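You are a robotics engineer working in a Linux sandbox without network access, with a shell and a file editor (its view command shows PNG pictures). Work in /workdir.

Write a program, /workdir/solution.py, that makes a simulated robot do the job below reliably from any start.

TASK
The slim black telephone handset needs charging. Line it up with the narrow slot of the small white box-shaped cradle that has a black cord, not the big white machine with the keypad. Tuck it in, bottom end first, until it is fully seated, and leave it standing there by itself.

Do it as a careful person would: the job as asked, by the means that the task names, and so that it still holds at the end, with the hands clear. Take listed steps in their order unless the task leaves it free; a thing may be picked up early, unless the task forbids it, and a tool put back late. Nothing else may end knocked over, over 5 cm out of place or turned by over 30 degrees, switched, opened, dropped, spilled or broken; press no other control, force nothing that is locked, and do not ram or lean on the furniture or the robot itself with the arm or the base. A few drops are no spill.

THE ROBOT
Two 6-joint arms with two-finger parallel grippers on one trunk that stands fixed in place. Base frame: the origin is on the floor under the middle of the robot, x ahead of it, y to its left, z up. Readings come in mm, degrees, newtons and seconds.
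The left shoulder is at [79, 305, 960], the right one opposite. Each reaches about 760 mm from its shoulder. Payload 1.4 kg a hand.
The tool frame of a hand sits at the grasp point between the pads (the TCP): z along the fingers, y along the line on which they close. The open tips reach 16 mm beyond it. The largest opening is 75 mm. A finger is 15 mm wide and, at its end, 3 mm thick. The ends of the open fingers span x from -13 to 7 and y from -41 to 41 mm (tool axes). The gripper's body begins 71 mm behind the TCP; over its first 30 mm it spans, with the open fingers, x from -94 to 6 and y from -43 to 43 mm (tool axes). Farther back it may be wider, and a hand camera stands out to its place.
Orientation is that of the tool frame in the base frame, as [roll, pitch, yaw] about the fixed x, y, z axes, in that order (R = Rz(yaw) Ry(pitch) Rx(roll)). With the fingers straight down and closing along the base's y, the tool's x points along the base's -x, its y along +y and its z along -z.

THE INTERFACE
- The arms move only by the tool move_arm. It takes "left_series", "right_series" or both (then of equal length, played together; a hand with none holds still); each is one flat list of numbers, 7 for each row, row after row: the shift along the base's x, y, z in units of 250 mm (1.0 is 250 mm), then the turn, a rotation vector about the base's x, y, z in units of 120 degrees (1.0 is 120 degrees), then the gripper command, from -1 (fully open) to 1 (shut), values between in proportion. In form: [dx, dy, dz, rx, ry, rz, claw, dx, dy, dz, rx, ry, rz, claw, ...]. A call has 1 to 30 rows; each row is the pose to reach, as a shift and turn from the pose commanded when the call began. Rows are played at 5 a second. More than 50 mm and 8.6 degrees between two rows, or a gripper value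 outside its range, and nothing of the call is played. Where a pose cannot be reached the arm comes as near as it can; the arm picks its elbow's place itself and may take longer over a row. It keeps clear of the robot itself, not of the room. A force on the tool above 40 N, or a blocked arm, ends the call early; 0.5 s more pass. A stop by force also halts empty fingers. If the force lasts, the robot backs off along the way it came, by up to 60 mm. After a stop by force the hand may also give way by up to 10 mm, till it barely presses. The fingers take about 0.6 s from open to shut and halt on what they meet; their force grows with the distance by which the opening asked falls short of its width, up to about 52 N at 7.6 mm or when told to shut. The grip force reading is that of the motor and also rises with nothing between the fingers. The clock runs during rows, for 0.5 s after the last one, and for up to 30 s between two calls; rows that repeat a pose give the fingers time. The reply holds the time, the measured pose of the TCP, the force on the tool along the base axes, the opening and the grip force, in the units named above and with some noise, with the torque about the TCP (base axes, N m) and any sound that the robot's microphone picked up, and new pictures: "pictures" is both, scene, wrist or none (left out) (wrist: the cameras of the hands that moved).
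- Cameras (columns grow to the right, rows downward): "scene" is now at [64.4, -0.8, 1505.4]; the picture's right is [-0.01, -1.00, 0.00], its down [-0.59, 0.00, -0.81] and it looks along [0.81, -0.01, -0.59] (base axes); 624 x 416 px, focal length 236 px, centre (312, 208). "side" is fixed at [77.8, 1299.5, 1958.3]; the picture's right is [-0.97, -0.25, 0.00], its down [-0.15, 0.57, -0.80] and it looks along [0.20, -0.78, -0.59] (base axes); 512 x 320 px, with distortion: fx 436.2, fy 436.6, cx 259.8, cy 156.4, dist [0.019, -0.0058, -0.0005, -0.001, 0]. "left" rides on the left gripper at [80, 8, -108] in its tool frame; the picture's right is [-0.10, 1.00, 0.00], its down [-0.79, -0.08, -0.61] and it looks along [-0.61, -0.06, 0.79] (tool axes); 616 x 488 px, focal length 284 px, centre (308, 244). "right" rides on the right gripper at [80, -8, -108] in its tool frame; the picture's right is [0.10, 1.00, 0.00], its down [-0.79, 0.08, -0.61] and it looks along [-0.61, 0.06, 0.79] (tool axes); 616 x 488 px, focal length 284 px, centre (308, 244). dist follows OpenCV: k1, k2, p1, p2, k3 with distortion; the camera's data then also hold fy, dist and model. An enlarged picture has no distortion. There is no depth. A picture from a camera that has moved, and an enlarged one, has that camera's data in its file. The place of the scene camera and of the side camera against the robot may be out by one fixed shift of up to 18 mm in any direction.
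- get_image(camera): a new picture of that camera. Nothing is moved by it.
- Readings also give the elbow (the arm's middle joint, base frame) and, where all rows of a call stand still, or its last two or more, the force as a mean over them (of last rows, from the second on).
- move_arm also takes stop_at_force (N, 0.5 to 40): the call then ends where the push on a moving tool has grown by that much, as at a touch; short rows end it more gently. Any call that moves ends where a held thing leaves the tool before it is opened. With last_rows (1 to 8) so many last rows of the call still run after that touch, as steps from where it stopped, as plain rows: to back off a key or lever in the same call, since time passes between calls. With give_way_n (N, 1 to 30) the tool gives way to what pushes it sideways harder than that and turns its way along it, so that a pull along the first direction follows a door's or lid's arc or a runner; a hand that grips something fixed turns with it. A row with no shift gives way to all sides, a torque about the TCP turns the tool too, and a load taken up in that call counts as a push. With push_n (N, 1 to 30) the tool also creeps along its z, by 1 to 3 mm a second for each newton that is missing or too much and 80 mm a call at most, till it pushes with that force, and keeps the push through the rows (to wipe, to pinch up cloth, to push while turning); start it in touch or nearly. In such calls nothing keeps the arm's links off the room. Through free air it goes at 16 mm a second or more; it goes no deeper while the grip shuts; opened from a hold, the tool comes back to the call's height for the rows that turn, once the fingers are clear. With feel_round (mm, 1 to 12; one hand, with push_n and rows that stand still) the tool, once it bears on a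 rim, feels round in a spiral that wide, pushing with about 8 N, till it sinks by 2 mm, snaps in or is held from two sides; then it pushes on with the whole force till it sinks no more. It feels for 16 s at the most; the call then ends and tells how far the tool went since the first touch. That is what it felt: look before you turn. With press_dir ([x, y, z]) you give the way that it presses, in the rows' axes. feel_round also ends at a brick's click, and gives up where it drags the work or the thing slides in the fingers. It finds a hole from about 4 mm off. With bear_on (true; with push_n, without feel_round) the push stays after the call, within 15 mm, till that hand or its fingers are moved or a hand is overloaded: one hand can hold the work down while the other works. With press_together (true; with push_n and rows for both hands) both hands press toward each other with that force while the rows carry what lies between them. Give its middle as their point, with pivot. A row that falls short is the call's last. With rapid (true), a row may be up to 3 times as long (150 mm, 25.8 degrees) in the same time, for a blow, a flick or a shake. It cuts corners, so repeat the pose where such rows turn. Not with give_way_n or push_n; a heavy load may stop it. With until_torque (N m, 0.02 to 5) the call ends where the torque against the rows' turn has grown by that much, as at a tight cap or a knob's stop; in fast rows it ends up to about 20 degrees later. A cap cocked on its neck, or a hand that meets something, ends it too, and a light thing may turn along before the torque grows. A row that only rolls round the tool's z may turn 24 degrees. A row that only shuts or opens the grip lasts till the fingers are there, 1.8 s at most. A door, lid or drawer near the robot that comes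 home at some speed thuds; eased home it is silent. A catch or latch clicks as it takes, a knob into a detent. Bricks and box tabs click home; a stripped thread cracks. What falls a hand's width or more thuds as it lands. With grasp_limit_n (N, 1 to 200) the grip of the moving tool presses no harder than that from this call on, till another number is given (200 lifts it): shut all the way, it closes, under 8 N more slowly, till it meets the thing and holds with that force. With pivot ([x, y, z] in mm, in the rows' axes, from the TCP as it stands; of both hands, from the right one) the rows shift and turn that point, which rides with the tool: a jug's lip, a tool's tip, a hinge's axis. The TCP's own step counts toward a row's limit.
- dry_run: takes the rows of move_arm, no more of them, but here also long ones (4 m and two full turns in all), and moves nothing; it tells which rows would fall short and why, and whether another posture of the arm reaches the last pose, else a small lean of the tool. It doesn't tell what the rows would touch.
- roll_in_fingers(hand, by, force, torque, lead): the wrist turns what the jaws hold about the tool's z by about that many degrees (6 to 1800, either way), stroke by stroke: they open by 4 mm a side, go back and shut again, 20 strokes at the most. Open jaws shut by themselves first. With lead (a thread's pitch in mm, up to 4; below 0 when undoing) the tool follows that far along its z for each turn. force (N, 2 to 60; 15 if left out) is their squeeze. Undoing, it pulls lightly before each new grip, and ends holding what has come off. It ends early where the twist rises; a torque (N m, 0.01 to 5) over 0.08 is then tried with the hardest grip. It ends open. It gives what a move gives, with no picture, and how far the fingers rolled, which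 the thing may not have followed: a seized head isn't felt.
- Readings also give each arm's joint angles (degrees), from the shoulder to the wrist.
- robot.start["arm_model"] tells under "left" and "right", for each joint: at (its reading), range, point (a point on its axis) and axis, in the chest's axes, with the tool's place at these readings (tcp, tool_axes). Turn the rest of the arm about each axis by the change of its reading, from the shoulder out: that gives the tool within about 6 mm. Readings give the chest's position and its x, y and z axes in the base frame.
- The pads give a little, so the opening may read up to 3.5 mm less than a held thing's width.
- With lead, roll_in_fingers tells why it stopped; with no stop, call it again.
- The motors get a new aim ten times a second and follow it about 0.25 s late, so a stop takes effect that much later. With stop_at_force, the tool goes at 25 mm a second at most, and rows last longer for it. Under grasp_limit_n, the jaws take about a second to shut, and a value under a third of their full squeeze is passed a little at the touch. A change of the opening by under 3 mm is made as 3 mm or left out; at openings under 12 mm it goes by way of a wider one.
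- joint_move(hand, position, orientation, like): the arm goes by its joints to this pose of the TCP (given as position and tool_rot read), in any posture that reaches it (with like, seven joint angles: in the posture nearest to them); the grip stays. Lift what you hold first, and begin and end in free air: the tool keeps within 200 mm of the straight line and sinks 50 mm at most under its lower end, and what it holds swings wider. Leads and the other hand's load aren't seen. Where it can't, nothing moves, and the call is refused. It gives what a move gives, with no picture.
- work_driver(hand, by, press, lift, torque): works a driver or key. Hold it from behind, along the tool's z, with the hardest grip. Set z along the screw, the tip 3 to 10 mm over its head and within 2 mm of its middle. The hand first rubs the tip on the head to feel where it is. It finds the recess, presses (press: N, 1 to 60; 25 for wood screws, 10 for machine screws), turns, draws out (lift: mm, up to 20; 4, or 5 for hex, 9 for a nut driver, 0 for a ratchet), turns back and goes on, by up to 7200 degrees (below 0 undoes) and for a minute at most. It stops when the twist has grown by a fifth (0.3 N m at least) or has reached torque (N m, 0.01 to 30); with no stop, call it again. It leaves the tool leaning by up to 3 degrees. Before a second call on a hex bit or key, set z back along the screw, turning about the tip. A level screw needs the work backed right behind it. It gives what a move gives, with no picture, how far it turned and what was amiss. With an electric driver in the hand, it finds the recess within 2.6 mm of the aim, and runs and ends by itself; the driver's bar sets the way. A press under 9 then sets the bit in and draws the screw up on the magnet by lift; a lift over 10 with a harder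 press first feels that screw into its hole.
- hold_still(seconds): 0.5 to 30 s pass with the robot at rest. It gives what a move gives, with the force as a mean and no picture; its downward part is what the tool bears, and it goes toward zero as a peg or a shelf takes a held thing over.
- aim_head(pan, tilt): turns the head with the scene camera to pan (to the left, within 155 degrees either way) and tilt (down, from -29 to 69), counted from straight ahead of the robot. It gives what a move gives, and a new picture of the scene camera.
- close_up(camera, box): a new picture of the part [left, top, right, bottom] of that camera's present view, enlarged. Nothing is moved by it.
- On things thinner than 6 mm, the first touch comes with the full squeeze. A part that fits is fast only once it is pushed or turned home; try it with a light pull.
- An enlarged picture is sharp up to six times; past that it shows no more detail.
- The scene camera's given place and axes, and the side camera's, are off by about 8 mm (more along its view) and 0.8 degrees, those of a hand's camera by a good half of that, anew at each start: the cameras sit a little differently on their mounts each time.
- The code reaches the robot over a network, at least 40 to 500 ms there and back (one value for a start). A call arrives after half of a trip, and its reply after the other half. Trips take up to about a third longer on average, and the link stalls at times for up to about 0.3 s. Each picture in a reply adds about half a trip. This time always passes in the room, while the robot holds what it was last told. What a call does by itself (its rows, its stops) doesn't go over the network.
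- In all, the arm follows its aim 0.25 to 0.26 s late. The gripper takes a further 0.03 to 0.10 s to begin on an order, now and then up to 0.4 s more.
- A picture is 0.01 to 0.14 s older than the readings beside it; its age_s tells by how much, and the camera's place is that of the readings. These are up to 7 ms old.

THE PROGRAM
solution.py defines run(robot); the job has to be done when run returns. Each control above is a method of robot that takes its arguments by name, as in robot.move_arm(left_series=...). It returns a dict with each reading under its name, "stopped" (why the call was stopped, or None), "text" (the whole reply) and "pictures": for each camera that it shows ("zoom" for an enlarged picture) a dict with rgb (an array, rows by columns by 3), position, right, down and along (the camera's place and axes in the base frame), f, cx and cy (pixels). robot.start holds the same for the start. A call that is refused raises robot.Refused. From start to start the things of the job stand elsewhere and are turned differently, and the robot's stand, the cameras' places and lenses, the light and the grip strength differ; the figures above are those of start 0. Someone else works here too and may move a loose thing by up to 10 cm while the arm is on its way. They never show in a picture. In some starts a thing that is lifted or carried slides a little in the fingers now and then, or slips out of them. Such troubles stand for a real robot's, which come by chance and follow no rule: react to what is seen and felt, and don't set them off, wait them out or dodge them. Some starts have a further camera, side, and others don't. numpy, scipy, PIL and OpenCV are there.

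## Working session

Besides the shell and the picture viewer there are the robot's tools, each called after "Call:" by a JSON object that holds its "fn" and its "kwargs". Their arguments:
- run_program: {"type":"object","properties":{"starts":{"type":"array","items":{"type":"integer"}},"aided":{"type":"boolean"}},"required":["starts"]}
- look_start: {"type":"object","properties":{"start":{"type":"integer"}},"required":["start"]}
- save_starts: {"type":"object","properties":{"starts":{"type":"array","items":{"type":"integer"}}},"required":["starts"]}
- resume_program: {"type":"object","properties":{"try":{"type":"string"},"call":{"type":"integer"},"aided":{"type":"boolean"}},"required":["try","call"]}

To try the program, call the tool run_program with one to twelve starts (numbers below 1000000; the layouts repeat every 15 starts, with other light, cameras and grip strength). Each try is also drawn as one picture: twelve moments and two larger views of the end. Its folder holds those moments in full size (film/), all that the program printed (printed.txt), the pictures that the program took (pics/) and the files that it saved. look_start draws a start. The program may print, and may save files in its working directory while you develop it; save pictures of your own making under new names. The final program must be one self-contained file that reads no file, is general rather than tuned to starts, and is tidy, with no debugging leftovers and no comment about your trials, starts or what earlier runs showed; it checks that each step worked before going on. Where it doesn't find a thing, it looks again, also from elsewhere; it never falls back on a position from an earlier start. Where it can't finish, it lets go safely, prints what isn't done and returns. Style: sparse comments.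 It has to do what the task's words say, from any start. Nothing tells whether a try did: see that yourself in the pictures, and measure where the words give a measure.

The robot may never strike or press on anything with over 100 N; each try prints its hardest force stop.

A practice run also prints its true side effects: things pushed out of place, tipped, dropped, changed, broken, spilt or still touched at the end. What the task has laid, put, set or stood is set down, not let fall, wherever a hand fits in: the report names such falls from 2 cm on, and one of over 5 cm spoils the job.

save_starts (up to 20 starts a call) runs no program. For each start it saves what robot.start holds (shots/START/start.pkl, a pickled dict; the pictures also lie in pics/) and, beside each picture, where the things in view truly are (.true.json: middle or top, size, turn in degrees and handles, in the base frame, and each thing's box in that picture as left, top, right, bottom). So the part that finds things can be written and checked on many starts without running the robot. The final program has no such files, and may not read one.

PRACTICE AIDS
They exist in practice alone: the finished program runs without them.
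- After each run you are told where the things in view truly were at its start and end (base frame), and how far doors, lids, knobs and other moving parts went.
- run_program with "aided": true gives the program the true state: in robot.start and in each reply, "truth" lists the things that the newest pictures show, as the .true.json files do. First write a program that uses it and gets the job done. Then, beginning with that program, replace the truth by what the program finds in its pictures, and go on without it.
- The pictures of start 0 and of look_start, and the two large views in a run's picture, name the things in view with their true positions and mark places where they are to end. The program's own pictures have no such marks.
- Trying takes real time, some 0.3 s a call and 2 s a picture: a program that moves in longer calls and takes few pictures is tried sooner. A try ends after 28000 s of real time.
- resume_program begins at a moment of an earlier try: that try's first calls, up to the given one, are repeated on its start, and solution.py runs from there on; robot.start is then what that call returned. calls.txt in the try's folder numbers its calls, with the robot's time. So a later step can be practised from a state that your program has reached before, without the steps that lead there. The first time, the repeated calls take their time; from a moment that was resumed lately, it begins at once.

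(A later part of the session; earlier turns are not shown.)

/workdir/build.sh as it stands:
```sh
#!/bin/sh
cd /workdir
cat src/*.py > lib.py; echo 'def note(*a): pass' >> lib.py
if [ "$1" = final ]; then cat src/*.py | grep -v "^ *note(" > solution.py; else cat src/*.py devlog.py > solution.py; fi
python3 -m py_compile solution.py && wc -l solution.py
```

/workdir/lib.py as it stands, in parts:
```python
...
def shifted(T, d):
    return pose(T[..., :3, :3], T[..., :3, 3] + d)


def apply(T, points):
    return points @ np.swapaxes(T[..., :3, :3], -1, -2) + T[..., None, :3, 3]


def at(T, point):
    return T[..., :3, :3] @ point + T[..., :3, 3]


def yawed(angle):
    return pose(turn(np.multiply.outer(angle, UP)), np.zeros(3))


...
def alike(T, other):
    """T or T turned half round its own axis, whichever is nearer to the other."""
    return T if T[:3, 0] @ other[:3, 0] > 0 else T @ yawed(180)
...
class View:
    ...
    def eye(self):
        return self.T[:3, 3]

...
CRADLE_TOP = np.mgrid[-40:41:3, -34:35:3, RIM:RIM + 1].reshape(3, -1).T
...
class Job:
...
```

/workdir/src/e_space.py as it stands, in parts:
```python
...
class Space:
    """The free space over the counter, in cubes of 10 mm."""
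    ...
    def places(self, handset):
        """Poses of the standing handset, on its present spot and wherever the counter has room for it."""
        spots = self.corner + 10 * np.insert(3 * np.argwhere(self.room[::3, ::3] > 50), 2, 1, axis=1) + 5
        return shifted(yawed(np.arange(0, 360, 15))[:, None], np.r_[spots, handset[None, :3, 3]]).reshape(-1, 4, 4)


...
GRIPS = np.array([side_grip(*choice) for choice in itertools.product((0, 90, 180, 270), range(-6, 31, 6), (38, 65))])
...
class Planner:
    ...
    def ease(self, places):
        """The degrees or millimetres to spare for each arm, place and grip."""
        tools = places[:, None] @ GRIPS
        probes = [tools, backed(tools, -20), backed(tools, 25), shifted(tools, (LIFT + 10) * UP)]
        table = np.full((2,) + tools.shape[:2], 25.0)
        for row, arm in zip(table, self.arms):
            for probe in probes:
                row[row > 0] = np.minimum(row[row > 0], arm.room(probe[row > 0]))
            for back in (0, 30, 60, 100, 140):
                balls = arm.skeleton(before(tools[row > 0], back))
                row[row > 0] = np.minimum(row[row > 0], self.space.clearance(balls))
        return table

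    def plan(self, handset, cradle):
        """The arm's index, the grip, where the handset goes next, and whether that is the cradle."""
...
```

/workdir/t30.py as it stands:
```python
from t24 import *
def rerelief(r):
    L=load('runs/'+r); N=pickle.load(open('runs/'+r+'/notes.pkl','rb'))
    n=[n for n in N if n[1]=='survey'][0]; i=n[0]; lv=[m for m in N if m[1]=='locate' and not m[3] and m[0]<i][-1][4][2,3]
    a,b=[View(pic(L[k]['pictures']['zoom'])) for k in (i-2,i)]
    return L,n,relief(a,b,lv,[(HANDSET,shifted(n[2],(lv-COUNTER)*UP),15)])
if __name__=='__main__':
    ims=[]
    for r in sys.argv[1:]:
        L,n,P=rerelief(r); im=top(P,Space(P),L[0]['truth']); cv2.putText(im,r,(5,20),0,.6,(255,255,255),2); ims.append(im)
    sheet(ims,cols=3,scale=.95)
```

View /tmp/m.png

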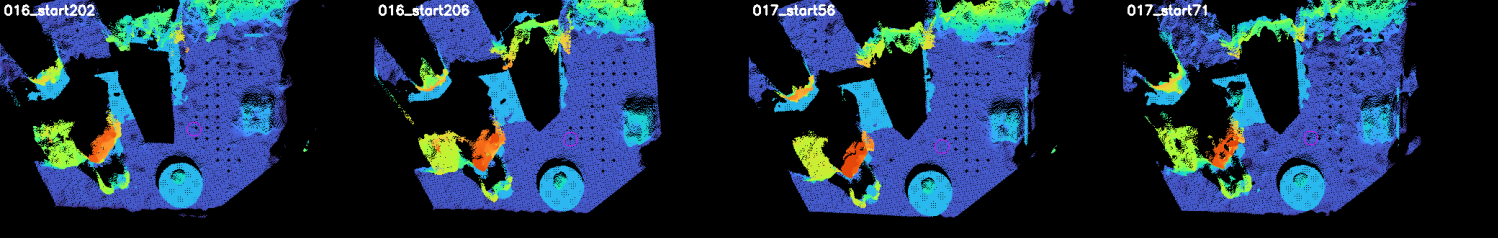

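```bash
cd /workdir && python3 - <<'E'
def sub(path,a,b,n=1):
    s=open(path).read(); assert s.count(a)>=1,(path,a); open(path,'w').write(s.replace(a,b,n))
S='src/e_space.py'
sub(S,'''        tools = places[:, None] @ GRIPS
        probes''','''        tools = (places[:, None] @ GRIPS).reshape(-1, 4, 4)
        _, distinct, index = np.unique(tools.round(2), axis=0, return_index=True, return_inverse=True)
        tools = tools[distinct]
        probes''')
sub(S,"np.full((2,) + tools.shape[:2], 25.0)","np.full((2, len(tools)), 25.0)")
sub(S,"        return table\n","        return table[:, index].reshape(2, len(places), len(GRIPS))\n")
E
./build.sh; cat > t42.py <<'E'
from t30 import *
import collections
rng=np.random.default_rng(int(sys.argv[1]))
L,n,P=rerelief('016_start204'); L2,n2,P2=rerelief('016_start205')
P=apply(inv(n[3]),P); C2=alike(n2[3],np.eye(4)); P2=apply(inv(C2),P2)
P=np.r_[P,P2[(P2[:,1]<170)&(P2[:,1]>40)]]
class R: start=L[0]
job=Job(R); out=[]; stats=collections.Counter()
lib.note=lambda *a: out.append(a)
for k in range(int(sys.argv[2])):
    if rng.random()<.15: C=shifted(yawed(-45),(559,-149,915))
    else: C=shifted(yawed(0),(rng.choice([550,600]),rng.choice([-60,-110,-160,-210]),915))
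    while True:
        rel=np.r_[rng.uniform(-115,105),rng.uniform(30,285),0]
        if norm(rel)>70 and norm(rel[:2]-(-160,210))>115: break
    H=shifted(yawed(rng.uniform(0,180)),at(C,rel))
    job.space=Space(apply(C,np.r_[P,CRADLE_TOP])); t=time.time(); job.handset,job.cradle=H,C; s=''; key=''
    for step in range(3):
        try: half=job.plan()
        except Setback: s+=' NONE'; key+='N'; break
        a=out[-1]; w='T' if abs(job.grip[1,1])>.5 else 'W'; key+=w
        s+=f" {job.hand.side[0]}{w} h{job.grip[2,3]:.0f} e{a[6]:.0f}"
        if half is None: break
        job.handset=half; s+=f" ->{half[:2,3]}"
    stats[key]+=1
    if key!='T' or a[6]<10: print(fmt(C)[:22],fmt(H)[:26],s,'%.0fs'%(time.time()-t))
print(stats)
E
(python3 t42.py 1 60 > /tmp/a.txt & python3 t42.py 2 60 > /tmp/b.txt; wait); cat /tmp/a.txt /tmp/b.txt | cut -c1-150
```

```text
1087 solution.py
<600.0 -210.0 915.0 y0 <553.6 -72.1 915.0 y149 t0  rW h90 e25 ->[ 485. -125.] rT h94 e24 5s
<600.0 -160.0 915.0 y0 <603.4 -45.9 915.0 y142 t0  lT h94 e10 ->[515. -95.] rT h94 e24 5s
<550.0 -110.0 915.0 y0 <479.8 -13.1 915.0 y135 t0  lT h133 e5 0s
<550.0 -110.0 915.0 y0 <650.8 165.2 915.0 y130 t0  lW h118 e6 4s
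<600.0 -110.0 915.0 y0 <622.2 118.1 915.0 y110 t0  lW h94 e10 ->[622.2 118.1] rT h118 e25 4s
<600.0 -210.0 915.0 y0 <615.4 -113.7 915.0 y151 t  rT h90 e9 0s
<600.0 -210.0 915.0 y0 <697.0 -141.6 915.0 y87 t0  rW h94 e22 ->[ 485. -125.] rT h94 e23 4s
<600.0 -110.0 915.0 y0 <633.2 154.4 915.0 y149 t0  lT h90 e17 ->[545.  -5.] rT h94 e24 5s
<600.0 -110.0 915.0 y0 <644.6 86.7 915.0 y78 t0.0  lW h94 e20 ->[605.  55.] rT h94 e23 4s
<550.0 -160.0 915.0 y0 <613.3 -42.8 915.0 y98 t0.  rW h90 e25 ->[425. -65.] rT h94 e24 3s
<600.0 -210.0 915.0 y0 <638.5 -147.2 915.0 y68 t0  rT h133 e5 0s
<550.0 -160.0 915.0 y0 <535.3 19.6 915.0 y151 t0.  lT h90 e14 ->[485. -65.] rT h94 e24 4s
<600.0 -210.0 915.0 y0 <659.0 13.6 915.0 y107 t0.  rW h94 e18 ->[ 485. -125.] rT h94 e23 4s
<550.0 -210.0 915.0 y0 <647.3 -77.6 915.0 y53 t0.  rT h108 e5 0s
<600.0 -60.0 915.0 y0  <646.4 17.9 915.0 y71 t0.0  lW h90 e25 ->[635.  85.] rT h106 e19 5s
<550.0 -210.0 915.0 y0 <520.8 68.5 915.0 y113 t0.  lW h90 e3 ->[520.8  68.5] rT h94 e23 3s
<550.0 -210.0 915.0 y0 <601.8 -88.3 915.0 y115 t0  lT h94 e14 ->[601.8 -88.3] rT h94 e24 4s
<550.0 -210.0 915.0 y0 <573.7 -87.5 915.0 y137 t0  lT h90 e20 ->[ 455. -125.] rT h94 e24 3s
<559.0 -149.0 915.0 y- <635.5 -48.9 915.0 y86 t0.  rT h129 e3 ->[635.5 -48.9] lT h118 e25 3s
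<559.0 -149.0 915.0 y- <702.0 36.0 915.0 y109 t0.  rW h129 e17 3s
<550.0 -160.0 915.0 y0 <567.4 -56.7 915.0 y141 t0  lT h135 e5 0s
<600.0 -60.0 915.0 y0  <696.8 107.7 915.0 y139 t0  lT h94 e10 0s
<600.0 -160.0 915.0 y0 <492.5 -82.4 915.0 y121 t0  lT h90 e8 ->[492.5 -82.4] rT h94 e24 3s
<600.0 -60.0 915.0 y0  <694.4 9.4 915.0 y92 t0.0,  lW h118 e12 ->[635.  55.] lT h106 e25 3s
<559.0 -149.0 915.0 y- <660.3 -108.2 915.0 y24 t0  NONE 3s
<559.0 -149.0 915.0 y- <560.7 -39.1 915.0 y97 t0.  lT h121 e5 0s
<600.0 -210.0 915.0 y0 <694.9 23.1 915.0 y121 t0.  rW h118 e21 ->[ 485. -125.] rT h94 e23 4s
<559.0 -149.0 915.0 y- <639.1 -92.8 915.0 y48 t0.  lW h106 e20 ->[635. -65.] rW h94 e24 5s
<600.0 -60.0 915.0 y0  <648.0 135.9 915.0 y109 t0  lW h94 e19 ->[635.  85.] rT h106 e19 4s
<559.0 -149.0 915.0 y- <689.3 10.3 915.0 y28 t0.0  rT h94 e4 0s
<559.0 -149.0 915.0 y- <708.3 -33.6 915.0 y6 t0.0  rT h118 e23 ->[665.  -5.] lT h106 e21 3s
<600.0 -210.0 915.0 y0 <686.4 -9.1 915.0 y125 t0.  rW h106 e23 ->[ 485. -125.] rT h94 e23 3s
<600.0 -60.0 915.0 y0  <627.1 211.5 915.0 y63 t0.  lW h90 e13 ->[575. 175.] rT h118 e23 4s
<550.0 -60.0 915.0 y0  <471.6 40.7 915.0 y99 t0.0  rT h90 e5 0s
<600.0 -110.0 915.0 y0 <578.4 66.8 915.0 y174 t0.  rT h133 e3 0s
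<559.0 -149.0 915.0 y- <524.0 -42.7 915.0 y49 t0.  rT h90 e7 0s
Counter({'T': 35, 'WT': 13, 'TT': 8, 'W': 2, 'N': 1, 'WW': 1})
<600.0 -60.0 915.0 y0  <497.1 40.1 915.0 y118 t0.  rW h90 e25 ->[485.  25.] rT h90 e20 4s
<600.0 -160.0 915.0 y0 <681.1 67.8 915.0 y57 t0.0  lW h90 e15 ->[605.  -5.] rT h94 e24 4s
<550.0 -210.0 915.0 y0 <576.8 -76.3 915.0 y93 t0.  lT h135 e5 ->[576.8 -76.3] rT h94 e24 4s
<550.0 -210.0 915.0 y0 <531.4 47.5 915.0 y110 t0.  lW h90 e5 ->[531.4  47.5] rT h94 e23 3s
<550.0 -110.0 915.0 y0 <587.4 6.5 915.0 y94 t0.0,  lW h118 e15 4s
<550.0 -60.0 915.0 y0  <535.4 198.9 915.0 y150 t0  lT h90 e3 ->[545. 115.] lT h90 e17 4s
<559.0 -149.0 915.0 y- <657.1 -28.5 915.0 y112 t0  rW h90 e12 3s
<550.0 -210.0 915.0 y0 <600.1 -33.5 915.0 y111 t0  rW h94 e23 ->[ 515. -125.] rT h90 e20 3s
<600.0 -210.0 915.0 y0 <550.2 56.4 915.0 y141 t0.  rW h90 e15 ->[ 485. -125.] rT h94 e24 3s
<559.0 -149.0 915.0 y- <647.5 -155.3 915.0 y10 t0  rT h90 e15 ->[605. -65.] lT h106 e25 3s
<550.0 -110.0 915.0 y0 <520.7 13.3 915.0 y94 t0.0  rT h133 e5 0s
<559.0 -149.0 915.0 y- <559.8 -31.6 915.0 y79 t0.  rT h133 e4 ->[559.8 -31.6] lT h94 e24 3s
<550.0 -160.0 915.0 y0 <497.8 102.0 915.0 y173 t0  rT h121 e8 0s
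<559.0 -149.0 915.0 y- <630.3 -154.8 915.0 y33 t0  rT h90 e7 0s
<550.0 -160.0 915.0 y0 <633.7 91.1 915.0 y143 t0.  lT h90 e3 ->[545. -65.] rT h90 e20 3s
<559.0 -149.0 915.0 y- <761.6 -87.6 915.0 y16 t0.  rT h129 e5 ->[665. -65.] lT h129 e25 3s
<550.0 -160.0 915.0 y0 <519.8 -16.1 915.0 y145 t0  lT h90 e6 ->[545. -65.] rT h90 e20 3s
<550.0 -60.0 915.0 y0  <491.7 88.7 915.0 y147 t0.  rW h90 e25 ->[455.  25.] rT h94 e23 4s
<559.0 -149.0 915.0 y- <819.6 -26.8 915.0 y44 t0.  NONE 3s
<600.0 -110.0 915.0 y0 <588.4 70.1 915.0 y113 t0.  lT h90 e12 ->[575.  25.] rT h94 e24 4s
<550.0 -60.0 915.0 y0  <548.9 142.8 915.0 y89 t0.  rT h118 e8 0s
<559.0 -149.0 915.0 y- <801.5 -1.9 915.0 y3 t0.0,  NONE 3s
<600.0 -160.0 915.0 y0 <684.8 -61.1 915.0 y129 t0  lT h129 e6 ->[684.8 -61.1] rT h118 e24 3s
<600.0 -60.0 915.0 y0  <638.9 42.3 915.0 y88 t0.0  lW h90 e25 ->[635.  85.] rT h106 e19 3s
<559.0 -149.0 915.0 y- <810.2 -12.9 915.0 y31 t0.  NONE 2s
<600.0 -110.0 915.0 y0 <630.0 157.8 915.0 y64 t0.  lW h90 e17 ->[575. 115.] rT h94 e23 4s
<600.0 -60.0 915.0 y0  <524.4 48.2 915.0 y148 t0.  lT h133 e5 0s
<600.0 -110.0 915.0 y0 <577.2 -11.8 915.0 y132 t0  lT h90 e15 ->[545. -35.] rT h94 e24 4s
<559.0 -149.0 915.0 y- <602.2 -33.2 915.0 y33 t0.  rT h90 e7 0s
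<550.0 -60.0 915.0 y0  <505.9 168.7 915.0 y151 t0  lT h90 e7 0s
<550.0 -110.0 915.0 y0 <643.0 -52.2 915.0 y77 t0.  rT h135 e4 0s
<550.0 -160.0 915.0 y0 <518.5 -30.1 915.0 y131 t0  lT h90 e14 ->[485. -65.] rT h94 e24 4s
<600.0 -210.0 915.0 y0 <687.3 -57.0 915.0 y119 t0  rW h94 e23 ->[ 485. -125.] rT h94 e23 4s
<550.0 -110.0 915.0 y0 <534.8 103.9 915.0 y99 t0.  rT h118 e7 0s
Counter({'T': 35, 'TT': 11, 'WT': 9, 'N': 3, 'W': 2})
```

Call:
{"fn": "run_program", "kwargs": {"starts": [56,71,67,45,203,103,202,51,52,35], "aided": true}}

```text
start 56: the program ran to its end; ended at 482 s after 273 calls; force stops 0; side effects: none; picture: runs/018_start56/film.png
truly, at the start (base frame, mm): telephone handset middle [593.0, 154.0, 1005.0], turned 135.0 degrees; phone cradle slot top [550.0, -110.0, 926.0], turned 90.0 degrees; phone cradle middle [550.0, -110.0, 935.0], turned 0.0 degrees; amber tumbler middle [385.0, 280.0, 965.0], turned -2.0 degrees; tissue box middle [480.0, 500.0, 1005.0], turned -88.0 degrees; phone cradle cord middle [655.0, -184.0, 839.0]; trail mix pouch middle [480.0, 310.0, 1000.0], turned -35.0 degrees; phone cradle plug middle [650.0, -162.0, 800.0], turned 0.0 degrees; dog treat bag middle [630.0, -290.0, 615.0], turned -20.0 degrees; cork coaster middle [385.0, 780.0, 919.0], turned 9.0 degrees; recipe box lid middle [509.0, 740.0, 984.0], turned to -0.0 degrees (shut 0.0, open 105.0); recipe box middle [510.0, 740.0, 943.0], turned -90.0 degrees; candy dish cover middle [390.0, 100.0, 945.0], turned -2.0 degrees
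truly, at the end (base frame, mm): telephone handset middle [650.0, -63.0, 940.0], turned -131.0 degrees; phone cradle slot top [550.0, -110.0, 926.0], turned 90.0 degrees; trail mix pouch middle [480.0, 310.0, 1000.0], turned -35.0 degrees; amber tumbler middle [385.0, 280.0, 965.0], turned -2.0 degrees; tissue box middle [480.0, 500.0, 1005.0], turned -88.0 degrees; candy dish cover middle [390.0, 100.0, 945.0], turned -2.0 degrees; glasses case lid middle [650.0, 270.0, 952.0], turned to -0.0 degrees (shut 0.0, open 105.0); stud finder middle [690.0, 470.0, 1000.0], turned -60.0 degrees; glasses case middle [650.0, 270.0, 926.0], turned -80.0 degrees; phone cradle middle [550.0, -110.0, 935.0], turned 0.0 degrees
truly, parts that move: recipe box lid turns from 0 (shut) to 105 (open) degrees: -0 at the start, -0 to -0 on the way, -0 at the end; card index box lid turns from 0 (shut) to 105 (open) degrees: -0 at the start, -0 to -0 on the way, -0 at the end; glasses case lid turns from 0 (shut) to 105 (open) degrees: -0 at the start, -0 to -0 on the way, -0 at the end
Setback: the handset slipped out of the fingers.
Setback: the handset isn't in sight.
Setback: the handset isn't in sight.
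Setback: the handset isn't in sight.
Setback: the handset isn't in sight.
Setback: the handset isn't in sight.
Setback: the handset isn't in sight.
Not done: the handset isn't seated in its cradle.

start 71: the program ran to its end; ended at 195 s after 112 calls; force stops 0; side effects: none; picture: runs/018_start71/film.png
truly, at the start (base frame, mm): telephone handset middle [593.0, 154.0, 1005.0], turned 135.0 degrees; phone cradle slot top [550.0, -110.0, 926.0], turned 90.0 degrees; phone cradle middle [550.0, -110.0, 935.0], turned 0.0 degrees; amber tumbler middle [385.0, 280.0, 965.0], turned -2.0 degrees; tissue box middle [480.0, 500.0, 1005.0], turned -88.0 degrees; phone cradle cord middle [655.0, -184.0, 839.0]; trail mix pouch middle [480.0, 310.0, 1000.0], turned -35.0 degrees; dog treat bag middle [630.0, -290.0, 615.0], turned -20.0 degrees; cork coaster middle [385.0, 780.0, 919.0], turned 9.0 degrees; recipe box lid middle [509.0, 740.0, 984.0], turned to -0.0 degrees (shut 0.0, open 105.0); recipe box middle [510.0, 740.0, 943.0], turned -90.0 degrees; candy dish cover middle [390.0, 100.0, 945.0], turned -2.0 degrees
truly, at the end (base frame, mm): telephone handset middle [552.0, -111.0, 1017.0], turned 179.0 degrees; phone cradle slot top [550.0, -110.0, 926.0], turned 90.0 degrees; trail mix pouch middle [488.0, 305.0, 1000.0], turned -34.0 degrees; amber tumbler middle [385.0, 280.0, 965.0], turned -2.0 degrees; tissue box middle [480.0, 500.0, 1005.0], turned -88.0 degrees; candy dish cover middle [390.0, 100.0, 945.0], turned -2.0 degrees; glasses case lid middle [650.0, 270.0, 952.0], turned to -0.0 degrees (shut 0.0, open 105.0); stud finder middle [690.0, 470.0, 1000.0], turned -60.0 degrees; glasses case middle [650.0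, 270.0, 926.0], turned -80.0 degrees; phone cradle middle [550.0, -110.0, 935.0], turned 0.0 degrees
truly, parts that move: recipe box lid turns from 0 (shut) to 105 (open) degrees: -0 at the start, -0 to -0 on the way, -0 at the end; card index box lid turns from 0 (shut) to 105 (open) degrees: -0 at the start, -0 to -0 on the way, -0 at the end; glasses case lid turns from 0 (shut) to 105 (open) degrees: -0 at the start, -0 to -0 on the way, -0 at the end; blind vane turns from -15 (shut) to 60 (open) degrees: 0 at the start, 0 to 0 on the way, 0 at the end; blind vane turns from -15 (shut) to 60 (open) degrees: 0 at the start, 0 to 0 on the way, 0 at the end; blind vane turns from -15 (shut) to 60 (open) degrees: 0 at the start, 0 to 0 on the way, 0 at the end
The handset stands in its cradle.

start 67: the program ran to its end; ended at 208 s after 110 calls; force stops 0; side effects: none; picture: runs/018_start67/film.png
truly, at the start (base frame, mm): telephone handset middle [534.0, 158.0, 1005.0], turned 81.0 degrees; phone cradle slot top [550.0, -110.0, 926.0], turned 90.0 degrees; amber tumbler middle [385.0, 280.0, 965.0], turned -2.0 degrees; phone cradle middle [550.0, -110.0, 935.0], turned 0.0 degrees; tissue box middle [480.0, 500.0, 1005.0], turned -88.0 degrees; trail mix pouch middle [480.0, 310.0, 1000.0], turned -35.0 degrees; phone cradle cord middle [655.0, -184.0, 839.0]; phone cradle plug middle [650.0, -162.0, 800.0], turned 0.0 degrees; dog treat bag middle [630.0, -290.0, 615.0], turned -20.0 degrees; cork coaster middle [385.0, 780.0, 919.0], turned 9.0 degrees; recipe box lid middle [509.0, 740.0, 984.0], turned to -0.0 degrees (shut 0.0, open 105.0); candy dish cover middle [390.0, 100.0, 945.0], turned -2.0 degrees; recipe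 box middle [510.0, 740.0, 943.0], turned -90.0 degrees
truly, at the end (base frame, mm): telephone handset middle [554.0, -110.0, 1017.0], turned 1.0 degrees; phone cradle slot top [550.0, -110.0, 926.0], turned 90.0 degrees; trail mix pouch middle [480.0, 310.0, 1000.0], turned -35.0 degrees; amber tumbler middle [385.0, 280.0, 965.0], turned -2.0 degrees; tissue box middle [480.0, 500.0, 1005.0], turned -88.0 degrees; candy dish cover middle [390.0, 100.0, 945.0], turned -2.0 degrees; glasses case lid middle [650.0, 270.0, 952.0], turned to -0.0 degrees (shut 0.0, open 105.0); stud finder middle [690.0, 470.0, 1000.0], turned -60.0 degrees; phone cradle middle [550.0, -110.0, 935.0], turned 0.0 degrees; glasses case middle [650.0, 270.0, 926.0], turned -80.0 degrees
truly, parts that move: recipe box lid turns from 0 (shut) to 105 (open) degrees: -0 at the start, -0 to -0 on the way, -0 at the end; card index box lid turns from 0 (shut) to 105 (open) degrees: -0 at the start, -0 to -0 on the way, -0 at the end; glasses case lid turns from 0 (shut) to 105 (open) degrees: -0 at the start, -0 to -0 on the way, -0 at the end; blind vane turns from -15 (shut) to 60 (open) degrees: 0 at the start, 0 to 0 on the way, 0 at the end
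The handset stands in its cradle.

start 45: the program ran to its end; ended at 122 s after 71 calls; force stops 0; side effects: none; picture: runs/018_start45/film.png
truly, at the start (base frame, mm): telephone handset middle [527.0, -73.0, 1005.0], turned -137.0 degrees; phone cradle slot top [600.0, -160.0, 926.0], turned 90.0 degrees; amber tumbler middle [435.0, 230.0, 965.0], turned -2.0 degrees; phone cradle middle [600.0, -160.0, 935.0], turned 0.0 degrees; tissue box middle [530.0, 450.0, 1005.0], turned -88.0 degrees; trail mix pouch middle [530.0, 260.0, 1000.0], turned -35.0 degrees; phone cradle cord middle [705.0, -234.0, 839.0]; phone cradle plug middle [700.0, -212.0, 800.0], turned 0.0 degrees; candy dish cover middle [440.0, 50.0, 945.0], turned -2.0 degrees; dog treat bag middle [680.0, -340.0, 615.0], turned -20.0 degrees; end cupboard left door middle [409.0, 390.0, 493.0], turned to 0.0 degrees (shut 0.0, open 100.0); recipe box middle [560.0, 690.0, 943.0], turned -90.0 degrees; recipe box lid middle [559.0, 690.0, 984.0], turned to -0.0 degrees (shut 0.0, open 105.0); glasses case middle [700.0, 220.0, 926.0], turned -80.0 degrees; glasses case lid middle [700.0, 220.0, 952.0], turned to -0.0 degrees (shut 0.0, open 105.0)
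truly, at the end (base frame, mm): telephone handset middle [604.0, -159.0, 1017.0], turned 179.0 degrees; phone cradle slot top [600.0, -160.0, 926.0], turned 90.0 degrees; trail mix pouch middle [530.0, 260.0, 1000.0], turned -35.0 degrees; amber tumbler middle [435.0, 230.0, 965.0], turned -2.0 degrees; tissue box middle [530.0, 450.0, 1005.0], turned -88.0 degrees; phone cradle middle [600.0, -160.0, 935.0], turned 0.0 degrees; candy dish cover middle [440.0, 50.0, 945.0], turned -2.0 degrees; recipe box lid middle [559.0, 690.0, 984.0], turned to -0.0 degrees (shut 0.0, open 105.0); stud finder middle [740.0, 420.0, 1000.0], turned -60.0 degrees
truly, parts that move: end cupboard left door turns from 0 (shut) to 100 (open) degrees: 0 at the start, 0 to 0 on the way, 0 at the end; recipe box lid turns from 0 (shut) to 105 (open) degrees: -0 at the start, -0 to -0 on the way, -0 at the end; glasses case lid turns from 0 (shut) to 105 (open) degrees: -0 at the start, -0 to -0 on the way, -0 at the end; card index box lid turns from 0 (shut) to 105 (open) degrees: -0 at the start, -0 to -0 on the way, -0 at the end; blind vane turns from -15 (shut) to 60 (open) degrees: 0 at the start, 0 to 0 on the way, 0 at the end
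The handset stands in its cradle.

start 203: the program ran to its end; ended at 129 s after 70 calls; force stops 0; side effects: none; picture: runs/018_start203/film.png
truly, at the start (base frame, mm): telephone handset middle [616.0, 120.0, 1005.0], turned -13.0 degrees; phone cradle slot top [550.0, -60.0, 926.0], turned 90.0 degrees; amber tumbler middle [385.0, 330.0, 965.0], turned -2.0 degrees; tissue box middle [480.0, 550.0, 1005.0], turned -88.0 degrees; trail mix pouch middle [480.0, 360.0, 1000.0], turned -35.0 degrees; phone cradle middle [550.0, -60.0, 935.0], turned 0.0 degrees; phone cradle cord middle [655.0, -134.0, 839.0]; dog treat bag middle [630.0, -240.0, 615.0], turned -20.0 degrees; candy dish cover middle [390.0, 150.0, 945.0], turned -2.0 degrees; cork coaster middle [385.0, 830.0, 919.0], turned 9.0 degrees; recipe box lid middle [509.0, 790.0, 984.0], turned to -0.0 degrees (shut 0.0, open 105.0); recipe box middle [510.0, 790.0, 943.0], turned -90.0 degrees; glasses case lid middle [650.0, 320.0, 952.0], turned to -0.0 degrees (shut 0.0, open 105.0)
truly, at the end (base frame, mm): telephone handset middle [554.0, -61.0, 1017.0], turned -1.0 degrees; phone cradle slot top [550.0, -60.0, 926.0], turned 90.0 degrees; trail mix pouch middle [480.0, 360.0, 1000.0], turned -35.0 degrees; amber tumbler middle [385.0, 330.0, 965.0], turned -2.0 degrees; tissue box middle [480.0, 550.0, 1005.0], turned -88.0 degrees; candy dish cover middle [390.0, 150.0, 945.0], turned -2.0 degrees; glasses case lid middle [650.0, 320.0, 952.0], turned to -0.0 degrees (shut 0.0, open 105.0); glasses case middle [650.0, 320.0, 926.0], turned -80.0 degrees; stud finder middle [690.0, 520.0, 1000.0], turned -60.0 degrees
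truly, parts that move: recipe box lid turns from 0 (shut) to 105 (open) degrees: -0 at the start, -0 to -0 on the way, -0 at the end; glasses case lid turns from 0 (shut) to 105 (open) degrees: -0 at the start, -0 to -0 on the way, -0 at the end; blind vane turns from -15 (shut) to 60 (open) degrees: 0 at the start, 0 to 0 on the way, 0 at the end; blind vane turns from -15 (shut) to 60 (open) degrees: 0 at the start, 0 to 0 on the way, 0 at the end; blind vane turns from -15 (shut) to 60 (open) degrees: 0 at the start, 0 to 0 on the way, 0 at the end; blind vane turns from -15 (shut) to 60 (open) degrees: 0 at the start, 0 to 0 on the way, 0 at the end
The handset stands in its cradle.

start 103: the program ran to its end; ended at 172 s after 99 calls; force stops 0; side effects: none; picture: runs/018_start103/film.png
truly, at the start (base frame, mm): telephone handset middle [582.0, 76.0, 1005.0], turned -137.0 degrees; phone cradle slot top [550.0, -160.0, 926.0], turned 90.0 degrees; phone cradle middle [550.0, -160.0, 935.0], turned 0.0 degrees; tissue box middle [480.0, 450.0, 1005.0], turned -88.0 degrees; phone cradle cord middle [655.0, -234.0, 839.0]; phone cradle plug middle [650.0, -212.0, 800.0], turned 0.0 degrees; amber tumbler middle [385.0, 230.0, 965.0], turned -2.0 degrees; trail mix pouch middle [480.0, 260.0, 1000.0], turned -35.0 degrees; cork coaster middle [385.0, 730.0, 919.0], turned 9.0 degrees; candy dish cover middle [390.0, 50.0, 945.0], turned -2.0 degrees; recipe box lid middle [509.0, 690.0, 984.0], turned to -0.0 degrees (shut 0.0, open 105.0); dog treat bag middle [630.0, -340.0, 615.0], turned -20.0 degrees; recipe box middle [510.0, 690.0, 943.0], turned -90.0 degrees
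truly, at the end (base frame, mm): telephone handset middle [555.0, -162.0, 1017.0], turned 179.0 degrees; phone cradle slot top [551.0, -160.0, 926.0], turned 89.0 degrees; trail mix pouch middle [480.0, 260.0, 1000.0], turned -35.0 degrees; tissue box middle [480.0, 450.0, 1005.0], turned -88.0 degrees; amber tumbler middle [385.0, 230.0, 965.0], turned -2.0 degrees; phone cradle middle [551.0, -160.0, 935.0], turned -1.0 degrees; stud finder middle [690.0, 420.0, 1000.0], turned -60.0 degrees; recipe box lid middle [509.0, 690.0, 984.0], turned to -0.0 degrees (shut 0.0, open 105.0); candy dish cover middle [390.0, 50.0, 945.0], turned -2.0 degrees; glasses case lid middle [650.0, 220.0, 952.0], turned to -0.0 degrees (shut 0.0, open 105.0); card index box lid middle [660.0, 650.0, 1062.0], turned to -0.0 degrees (shut 0.0, open 105.0); recipe box middle [510.0, 690.0, 943.0], turned -90.0 degrees
truly, parts that move: recipe box lid turns from 0 (shut) to 105 (open) degrees: -0 at the start, -0 to -0 on the way, -0 at the end; card index box lid turns from 0 (shut) to 105 (open) degrees: -0 at the start, -0 to -0 on the way, -0 at the end; glasses case lid turns from 0 (shut) to 105 (open) degrees: -0 at the start, -0 to -0 on the way, -0 at the end
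Setback: the handset slid down to the fingertips.
The handset stands in its cradle.

start 202: the program ran to its end; ended at 161 s after 71 calls; force stops 0; side effects: none; picture: runs/018_start202/film.png
truly, at the start (base frame, mm): telephone handset middle [534.0, 158.0, 1005.0], turned 81.0 degrees; phone cradle slot top [550.0, -110.0, 926.0], turned 90.0 degrees; amber tumbler middle [385.0, 280.0, 965.0], turned -2.0 degrees; phone cradle middle [550.0, -110.0, 935.0], turned 0.0 degrees; tissue box middle [480.0, 500.0, 1005.0], turned -88.0 degrees; trail mix pouch middle [480.0, 310.0, 1000.0], turned -35.0 degrees; phone cradle cord middle [655.0, -184.0, 839.0]; phone cradle plug middle [650.0, -162.0, 800.0], turned 0.0 degrees; dog treat bag middle [630.0, -290.0, 615.0], turned -20.0 degrees; cork coaster middle [385.0, 780.0, 919.0], turned 9.0 degrees; recipe box lid middle [509.0, 740.0, 984.0], turned to -0.0 degrees (shut 0.0, open 105.0); candy dish cover middle [390.0, 100.0, 945.0], turned -2.0 degrees; recipe box middle [510.0, 740.0, 943.0], turned -90.0 degrees
truly, at the end (base frame, mm): telephone handset middle [554.0, -111.0, 1017.0], turned 1.0 degrees; phone cradle slot top [550.0, -110.0, 926.0], turned 90.0 degrees; trail mix pouch middle [480.0, 310.0, 1000.0], turned -35.0 degrees; amber tumbler middle [385.0, 280.0, 965.0], turned -2.0 degrees; tissue box middle [480.0, 500.0, 1005.0], turned -88.0 degrees; candy dish cover middle [390.0, 100.0, 945.0], turned -2.0 degrees; glasses case lid middle [650.0, 270.0, 952.0], turned to -0.0 degrees (shut 0.0, open 105.0); stud finder middle [690.0, 470.0, 1000.0], turned -60.0 degrees; phone cradle middle [550.0, -110.0, 935.0], turned 0.0 degrees; glasses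 case middle [650.0, 270.0, 926.0], turned -80.0 degrees
truly, parts that move: recipe box lid turns from 0 (shut) to 105 (open) degrees: -0 at the start, -0 to -0 on the way, -0 at the end; card index box lid turns from 0 (shut) to 105 (open) degrees: -0 at the start, -0 to -0 on the way, -0 at the end; glasses case lid turns from 0 (shut) to 105 (open) degrees: -0 at the start, -0 to -0 on the way, -0 at the end; blind vane turns from -15 (shut) to 60 (open) degrees: 0 at the start, 0 to 0 on the way, 0 at the end
The handset stands in its cradle.

start 51: the program ran to its end; ended at 121 s after 72 calls; force stops 0; side effects: none; picture: runs/018_start51/film.png
truly, at the start (base frame, mm): telephone handset middle [547.0, -15.0, 1005.0], turned 40.0 degrees; phone cradle slot top [550.0, -160.0, 926.0], turned 90.0 degrees; phone cradle middle [550.0, -160.0, 935.0], turned 0.0 degrees; tissue box middle [480.0, 450.0, 1005.0], turned -88.0 degrees; phone cradle cord middle [655.0, -234.0, 839.0]; phone cradle plug middle [650.0, -212.0, 800.0], turned 0.0 degrees; amber tumbler middle [385.0, 230.0, 965.0], turned -2.0 degrees; trail mix pouch middle [480.0, 260.0, 1000.0], turned -35.0 degrees; cork coaster middle [385.0, 730.0, 919.0], turned 9.0 degrees; candy dish cover middle [390.0, 50.0, 945.0], turned -2.0 degrees; recipe box lid middle [509.0, 690.0, 984.0], turned to -0.0 degrees (shut 0.0, open 105.0); dog treat bag middle [630.0, -340.0, 615.0], turned -20.0 degrees; recipe box middle [510.0, 690.0, 943.0], turned -90.0 degrees
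truly, at the end (base frame, mm): telephone handset middle [554.0, -161.0, 1017.0], turned 1.0 degrees; phone cradle slot top [550.0, -160.0, 926.0], turned 90.0 degrees; trail mix pouch middle [480.0, 260.0, 1000.0], turned -35.0 degrees; tissue box middle [480.0, 450.0, 1005.0], turned -88.0 degrees; amber tumbler middle [385.0, 230.0, 965.0], turned -2.0 degrees; phone cradle middle [550.0, -160.0, 935.0], turned 0.0 degrees; stud finder middle [690.0, 420.0, 1000.0], turned -60.0 degrees; recipe box lid middle [509.0, 690.0, 984.0], turned to -0.0 degrees (shut 0.0, open 105.0); candy dish cover middle [390.0, 50.0, 945.0], turned -2.0 degrees; glasses case lid middle [650.0, 220.0, 952.0], turned to -0.0 degrees (shut 0.0, open 105.0); recipe box middle [510.0, 690.0, 943.0], turned -90.0 degrees; card index box lid middle [660.0, 650.0, 1062.0], turned to -0.0 degrees (shut 0.0, open 105.0); glasses case middle [650.0, 220.0, 926.0], turned -80.0 degrees
truly, parts that move: recipe box lid turns from 0 (shut) to 105 (open) degrees: -0 at the start, -0 to -0 on the way, -0 at the end; card index box lid turns from 0 (shut) to 105 (open) degrees: -0 at the start, -0 to -0 on the way, -0 at the end; glasses case lid turns from 0 (shut) to 105 (open) degrees: -0 at the start, -0 to -0 on the way, -0 at the end
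The handset stands in its cradle.

start 52: the program ran to its end; ended at 180 s after 92 calls; force stops 0; side effects: none; picture: runs/018_start52/film.png
truly, at the start (base frame, mm): telephone handset middle [534.0, 158.0, 1005.0], turned 81.0 degrees; phone cradle slot top [550.0, -110.0, 926.0], turned 90.0 degrees; amber tumbler middle [385.0, 280.0, 965.0], turned -2.0 degrees; phone cradle middle [550.0, -110.0, 935.0], turned 0.0 degrees; tissue box middle [480.0, 500.0, 1005.0], turned -88.0 degrees; trail mix pouch middle [480.0, 310.0, 1000.0], turned -35.0 degrees; phone cradle cord middle [655.0, -184.0, 839.0]; phone cradle plug middle [650.0, -162.0, 800.0], turned 0.0 degrees; dog treat bag middle [630.0, -290.0, 615.0], turned -20.0 degrees; cork coaster middle [385.0, 780.0, 919.0], turned 9.0 degrees; recipe box lid middle [509.0, 740.0, 984.0], turned to -0.0 degrees (shut 0.0, open 105.0); candy dish cover middle [390.0, 100.0, 945.0], turned -2.0 degrees; recipe box middle [510.0, 740.0, 943.0], turned -90.0 degrees
truly, at the end (base frame, mm): telephone handset middle [554.0, -110.0, 1017.0], turned 0.0 degrees; phone cradle slot top [550.0, -110.0, 926.0], turned 90.0 degrees; trail mix pouch middle [480.0, 310.0, 1000.0], turned -35.0 degrees; amber tumbler middle [385.0, 280.0, 965.0], turned -2.0 degrees; tissue box middle [480.0, 500.0, 1005.0], turned -88.0 degrees; candy dish cover middle [390.0, 100.0, 945.0], turned -2.0 degrees; glasses case lid middle [650.0, 270.0, 952.0], turned to -0.0 degrees (shut 0.0, open 105.0); stud finder middle [690.0, 470.0, 1000.0], turned -60.0 degrees; glasses case middle [650.0, 270.0, 926.0], turned -80.0 degrees; phone cradle middle [550.0, -110.0, 935.0], turned 0.0 degrees
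truly, parts that move: recipe box lid turns from 0 (shut) to 105 (open) degrees: -0 at the start, -0 to -0 on the way, -0 at the end; card index box lid turns from 0 (shut) to 105 (open) degrees: -0 at the start, -0 to -0 on the way, -0 at the end; glasses case lid turns from 0 (shut) to 105 (open) degrees: -0 at the start, -0 to -0 on the way, -0 at the end
Setback: the handset slipped out of the fingers.
The handset stands in its cradle.

start 35: the program ran to its end; ended at 131 s after 70 calls; force stops 0; side effects: none; picture: runs/018_start35/film.png
truly, at the start (base frame, mm): telephone handset middle [698.0, -158.0, 1005.0], turned 179.0 degrees; phone cradle slot top [600.0, -210.0, 926.0], turned 90.0 degrees; amber tumbler middle [435.0, 180.0, 965.0], turned -2.0 degrees; tissue box middle [530.0, 400.0, 1005.0], turned -88.0 degrees; trail mix pouch middle [530.0, 210.0, 1000.0], turned -35.0 degrees; phone cradle middle [600.0, -210.0, 935.0], turned 0.0 degrees; candy dish cover middle [440.0, 0.0, 945.0], turned -2.0 degrees; phone cradle cord middle [705.0, -284.0, 839.0]; phone cradle plug middle [700.0, -262.0, 800.0], turned 0.0 degrees; cork coaster middle [435.0, 680.0, 919.0], turned 9.0 degrees; end cupboard left door middle [409.0, 340.0, 493.0], turned to 0.0 degrees (shut 0.0, open 100.0); glasses case middle [700.0, 170.0, 926.0], turned -80.0 degrees; glasses case lid middle [700.0, 170.0, 952.0], turned to -0.0 degrees (shut 0.0, open 105.0); recipe box middle [560.0, 640.0, 943.0], turned -90.0 degrees; recipe box lid middle [559.0, 640.0, 984.0], turned to -0.0 degrees (shut 0.0, open 105.0)
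truly, at the end (base frame, mm): telephone handset middle [604.0, -212.0, 1017.0], turned 180.0 degrees; phone cradle slot top [600.0, -210.0, 926.0], turned 90.0 degrees; tissue box middle [530.0, 400.0, 1005.0], turned -88.0 degrees; trail mix pouch middle [530.0, 210.0, 1000.0], turned -35.0 degrees; amber tumbler middle [435.0, 180.0, 965.0], turned -2.0 degrees; phone cradle middle [600.0, -210.0, 935.0], turned 0.0 degrees; recipe box lid middle [559.0, 640.0, 984.0], turned to -0.0 degrees (shut 0.0, open 105.0); cork coaster middle [435.0, 680.0, 919.0], turned 9.0 degrees; recipe box middle [560.0, 640.0, 943.0], turned -90.0 degrees; stud finder middle [740.0, 370.0, 1000.0], turned -60.0 degrees
truly, parts that move: end cupboard left door turns from 0 (shut) to 100 (open) degrees: 0 at the start, 0 to 0 on the way, 0 at the end; glasses case lid turns from 0 (shut) to 105 (open) degrees: -0 at the start, -0 to -0 on the way, -0 at the end; recipe box lid turns from 0 (shut) to 105 (open) degrees: -0 at the start, -0 to -0 on the way, -0 at the end
The handset stands in its cradle.
```

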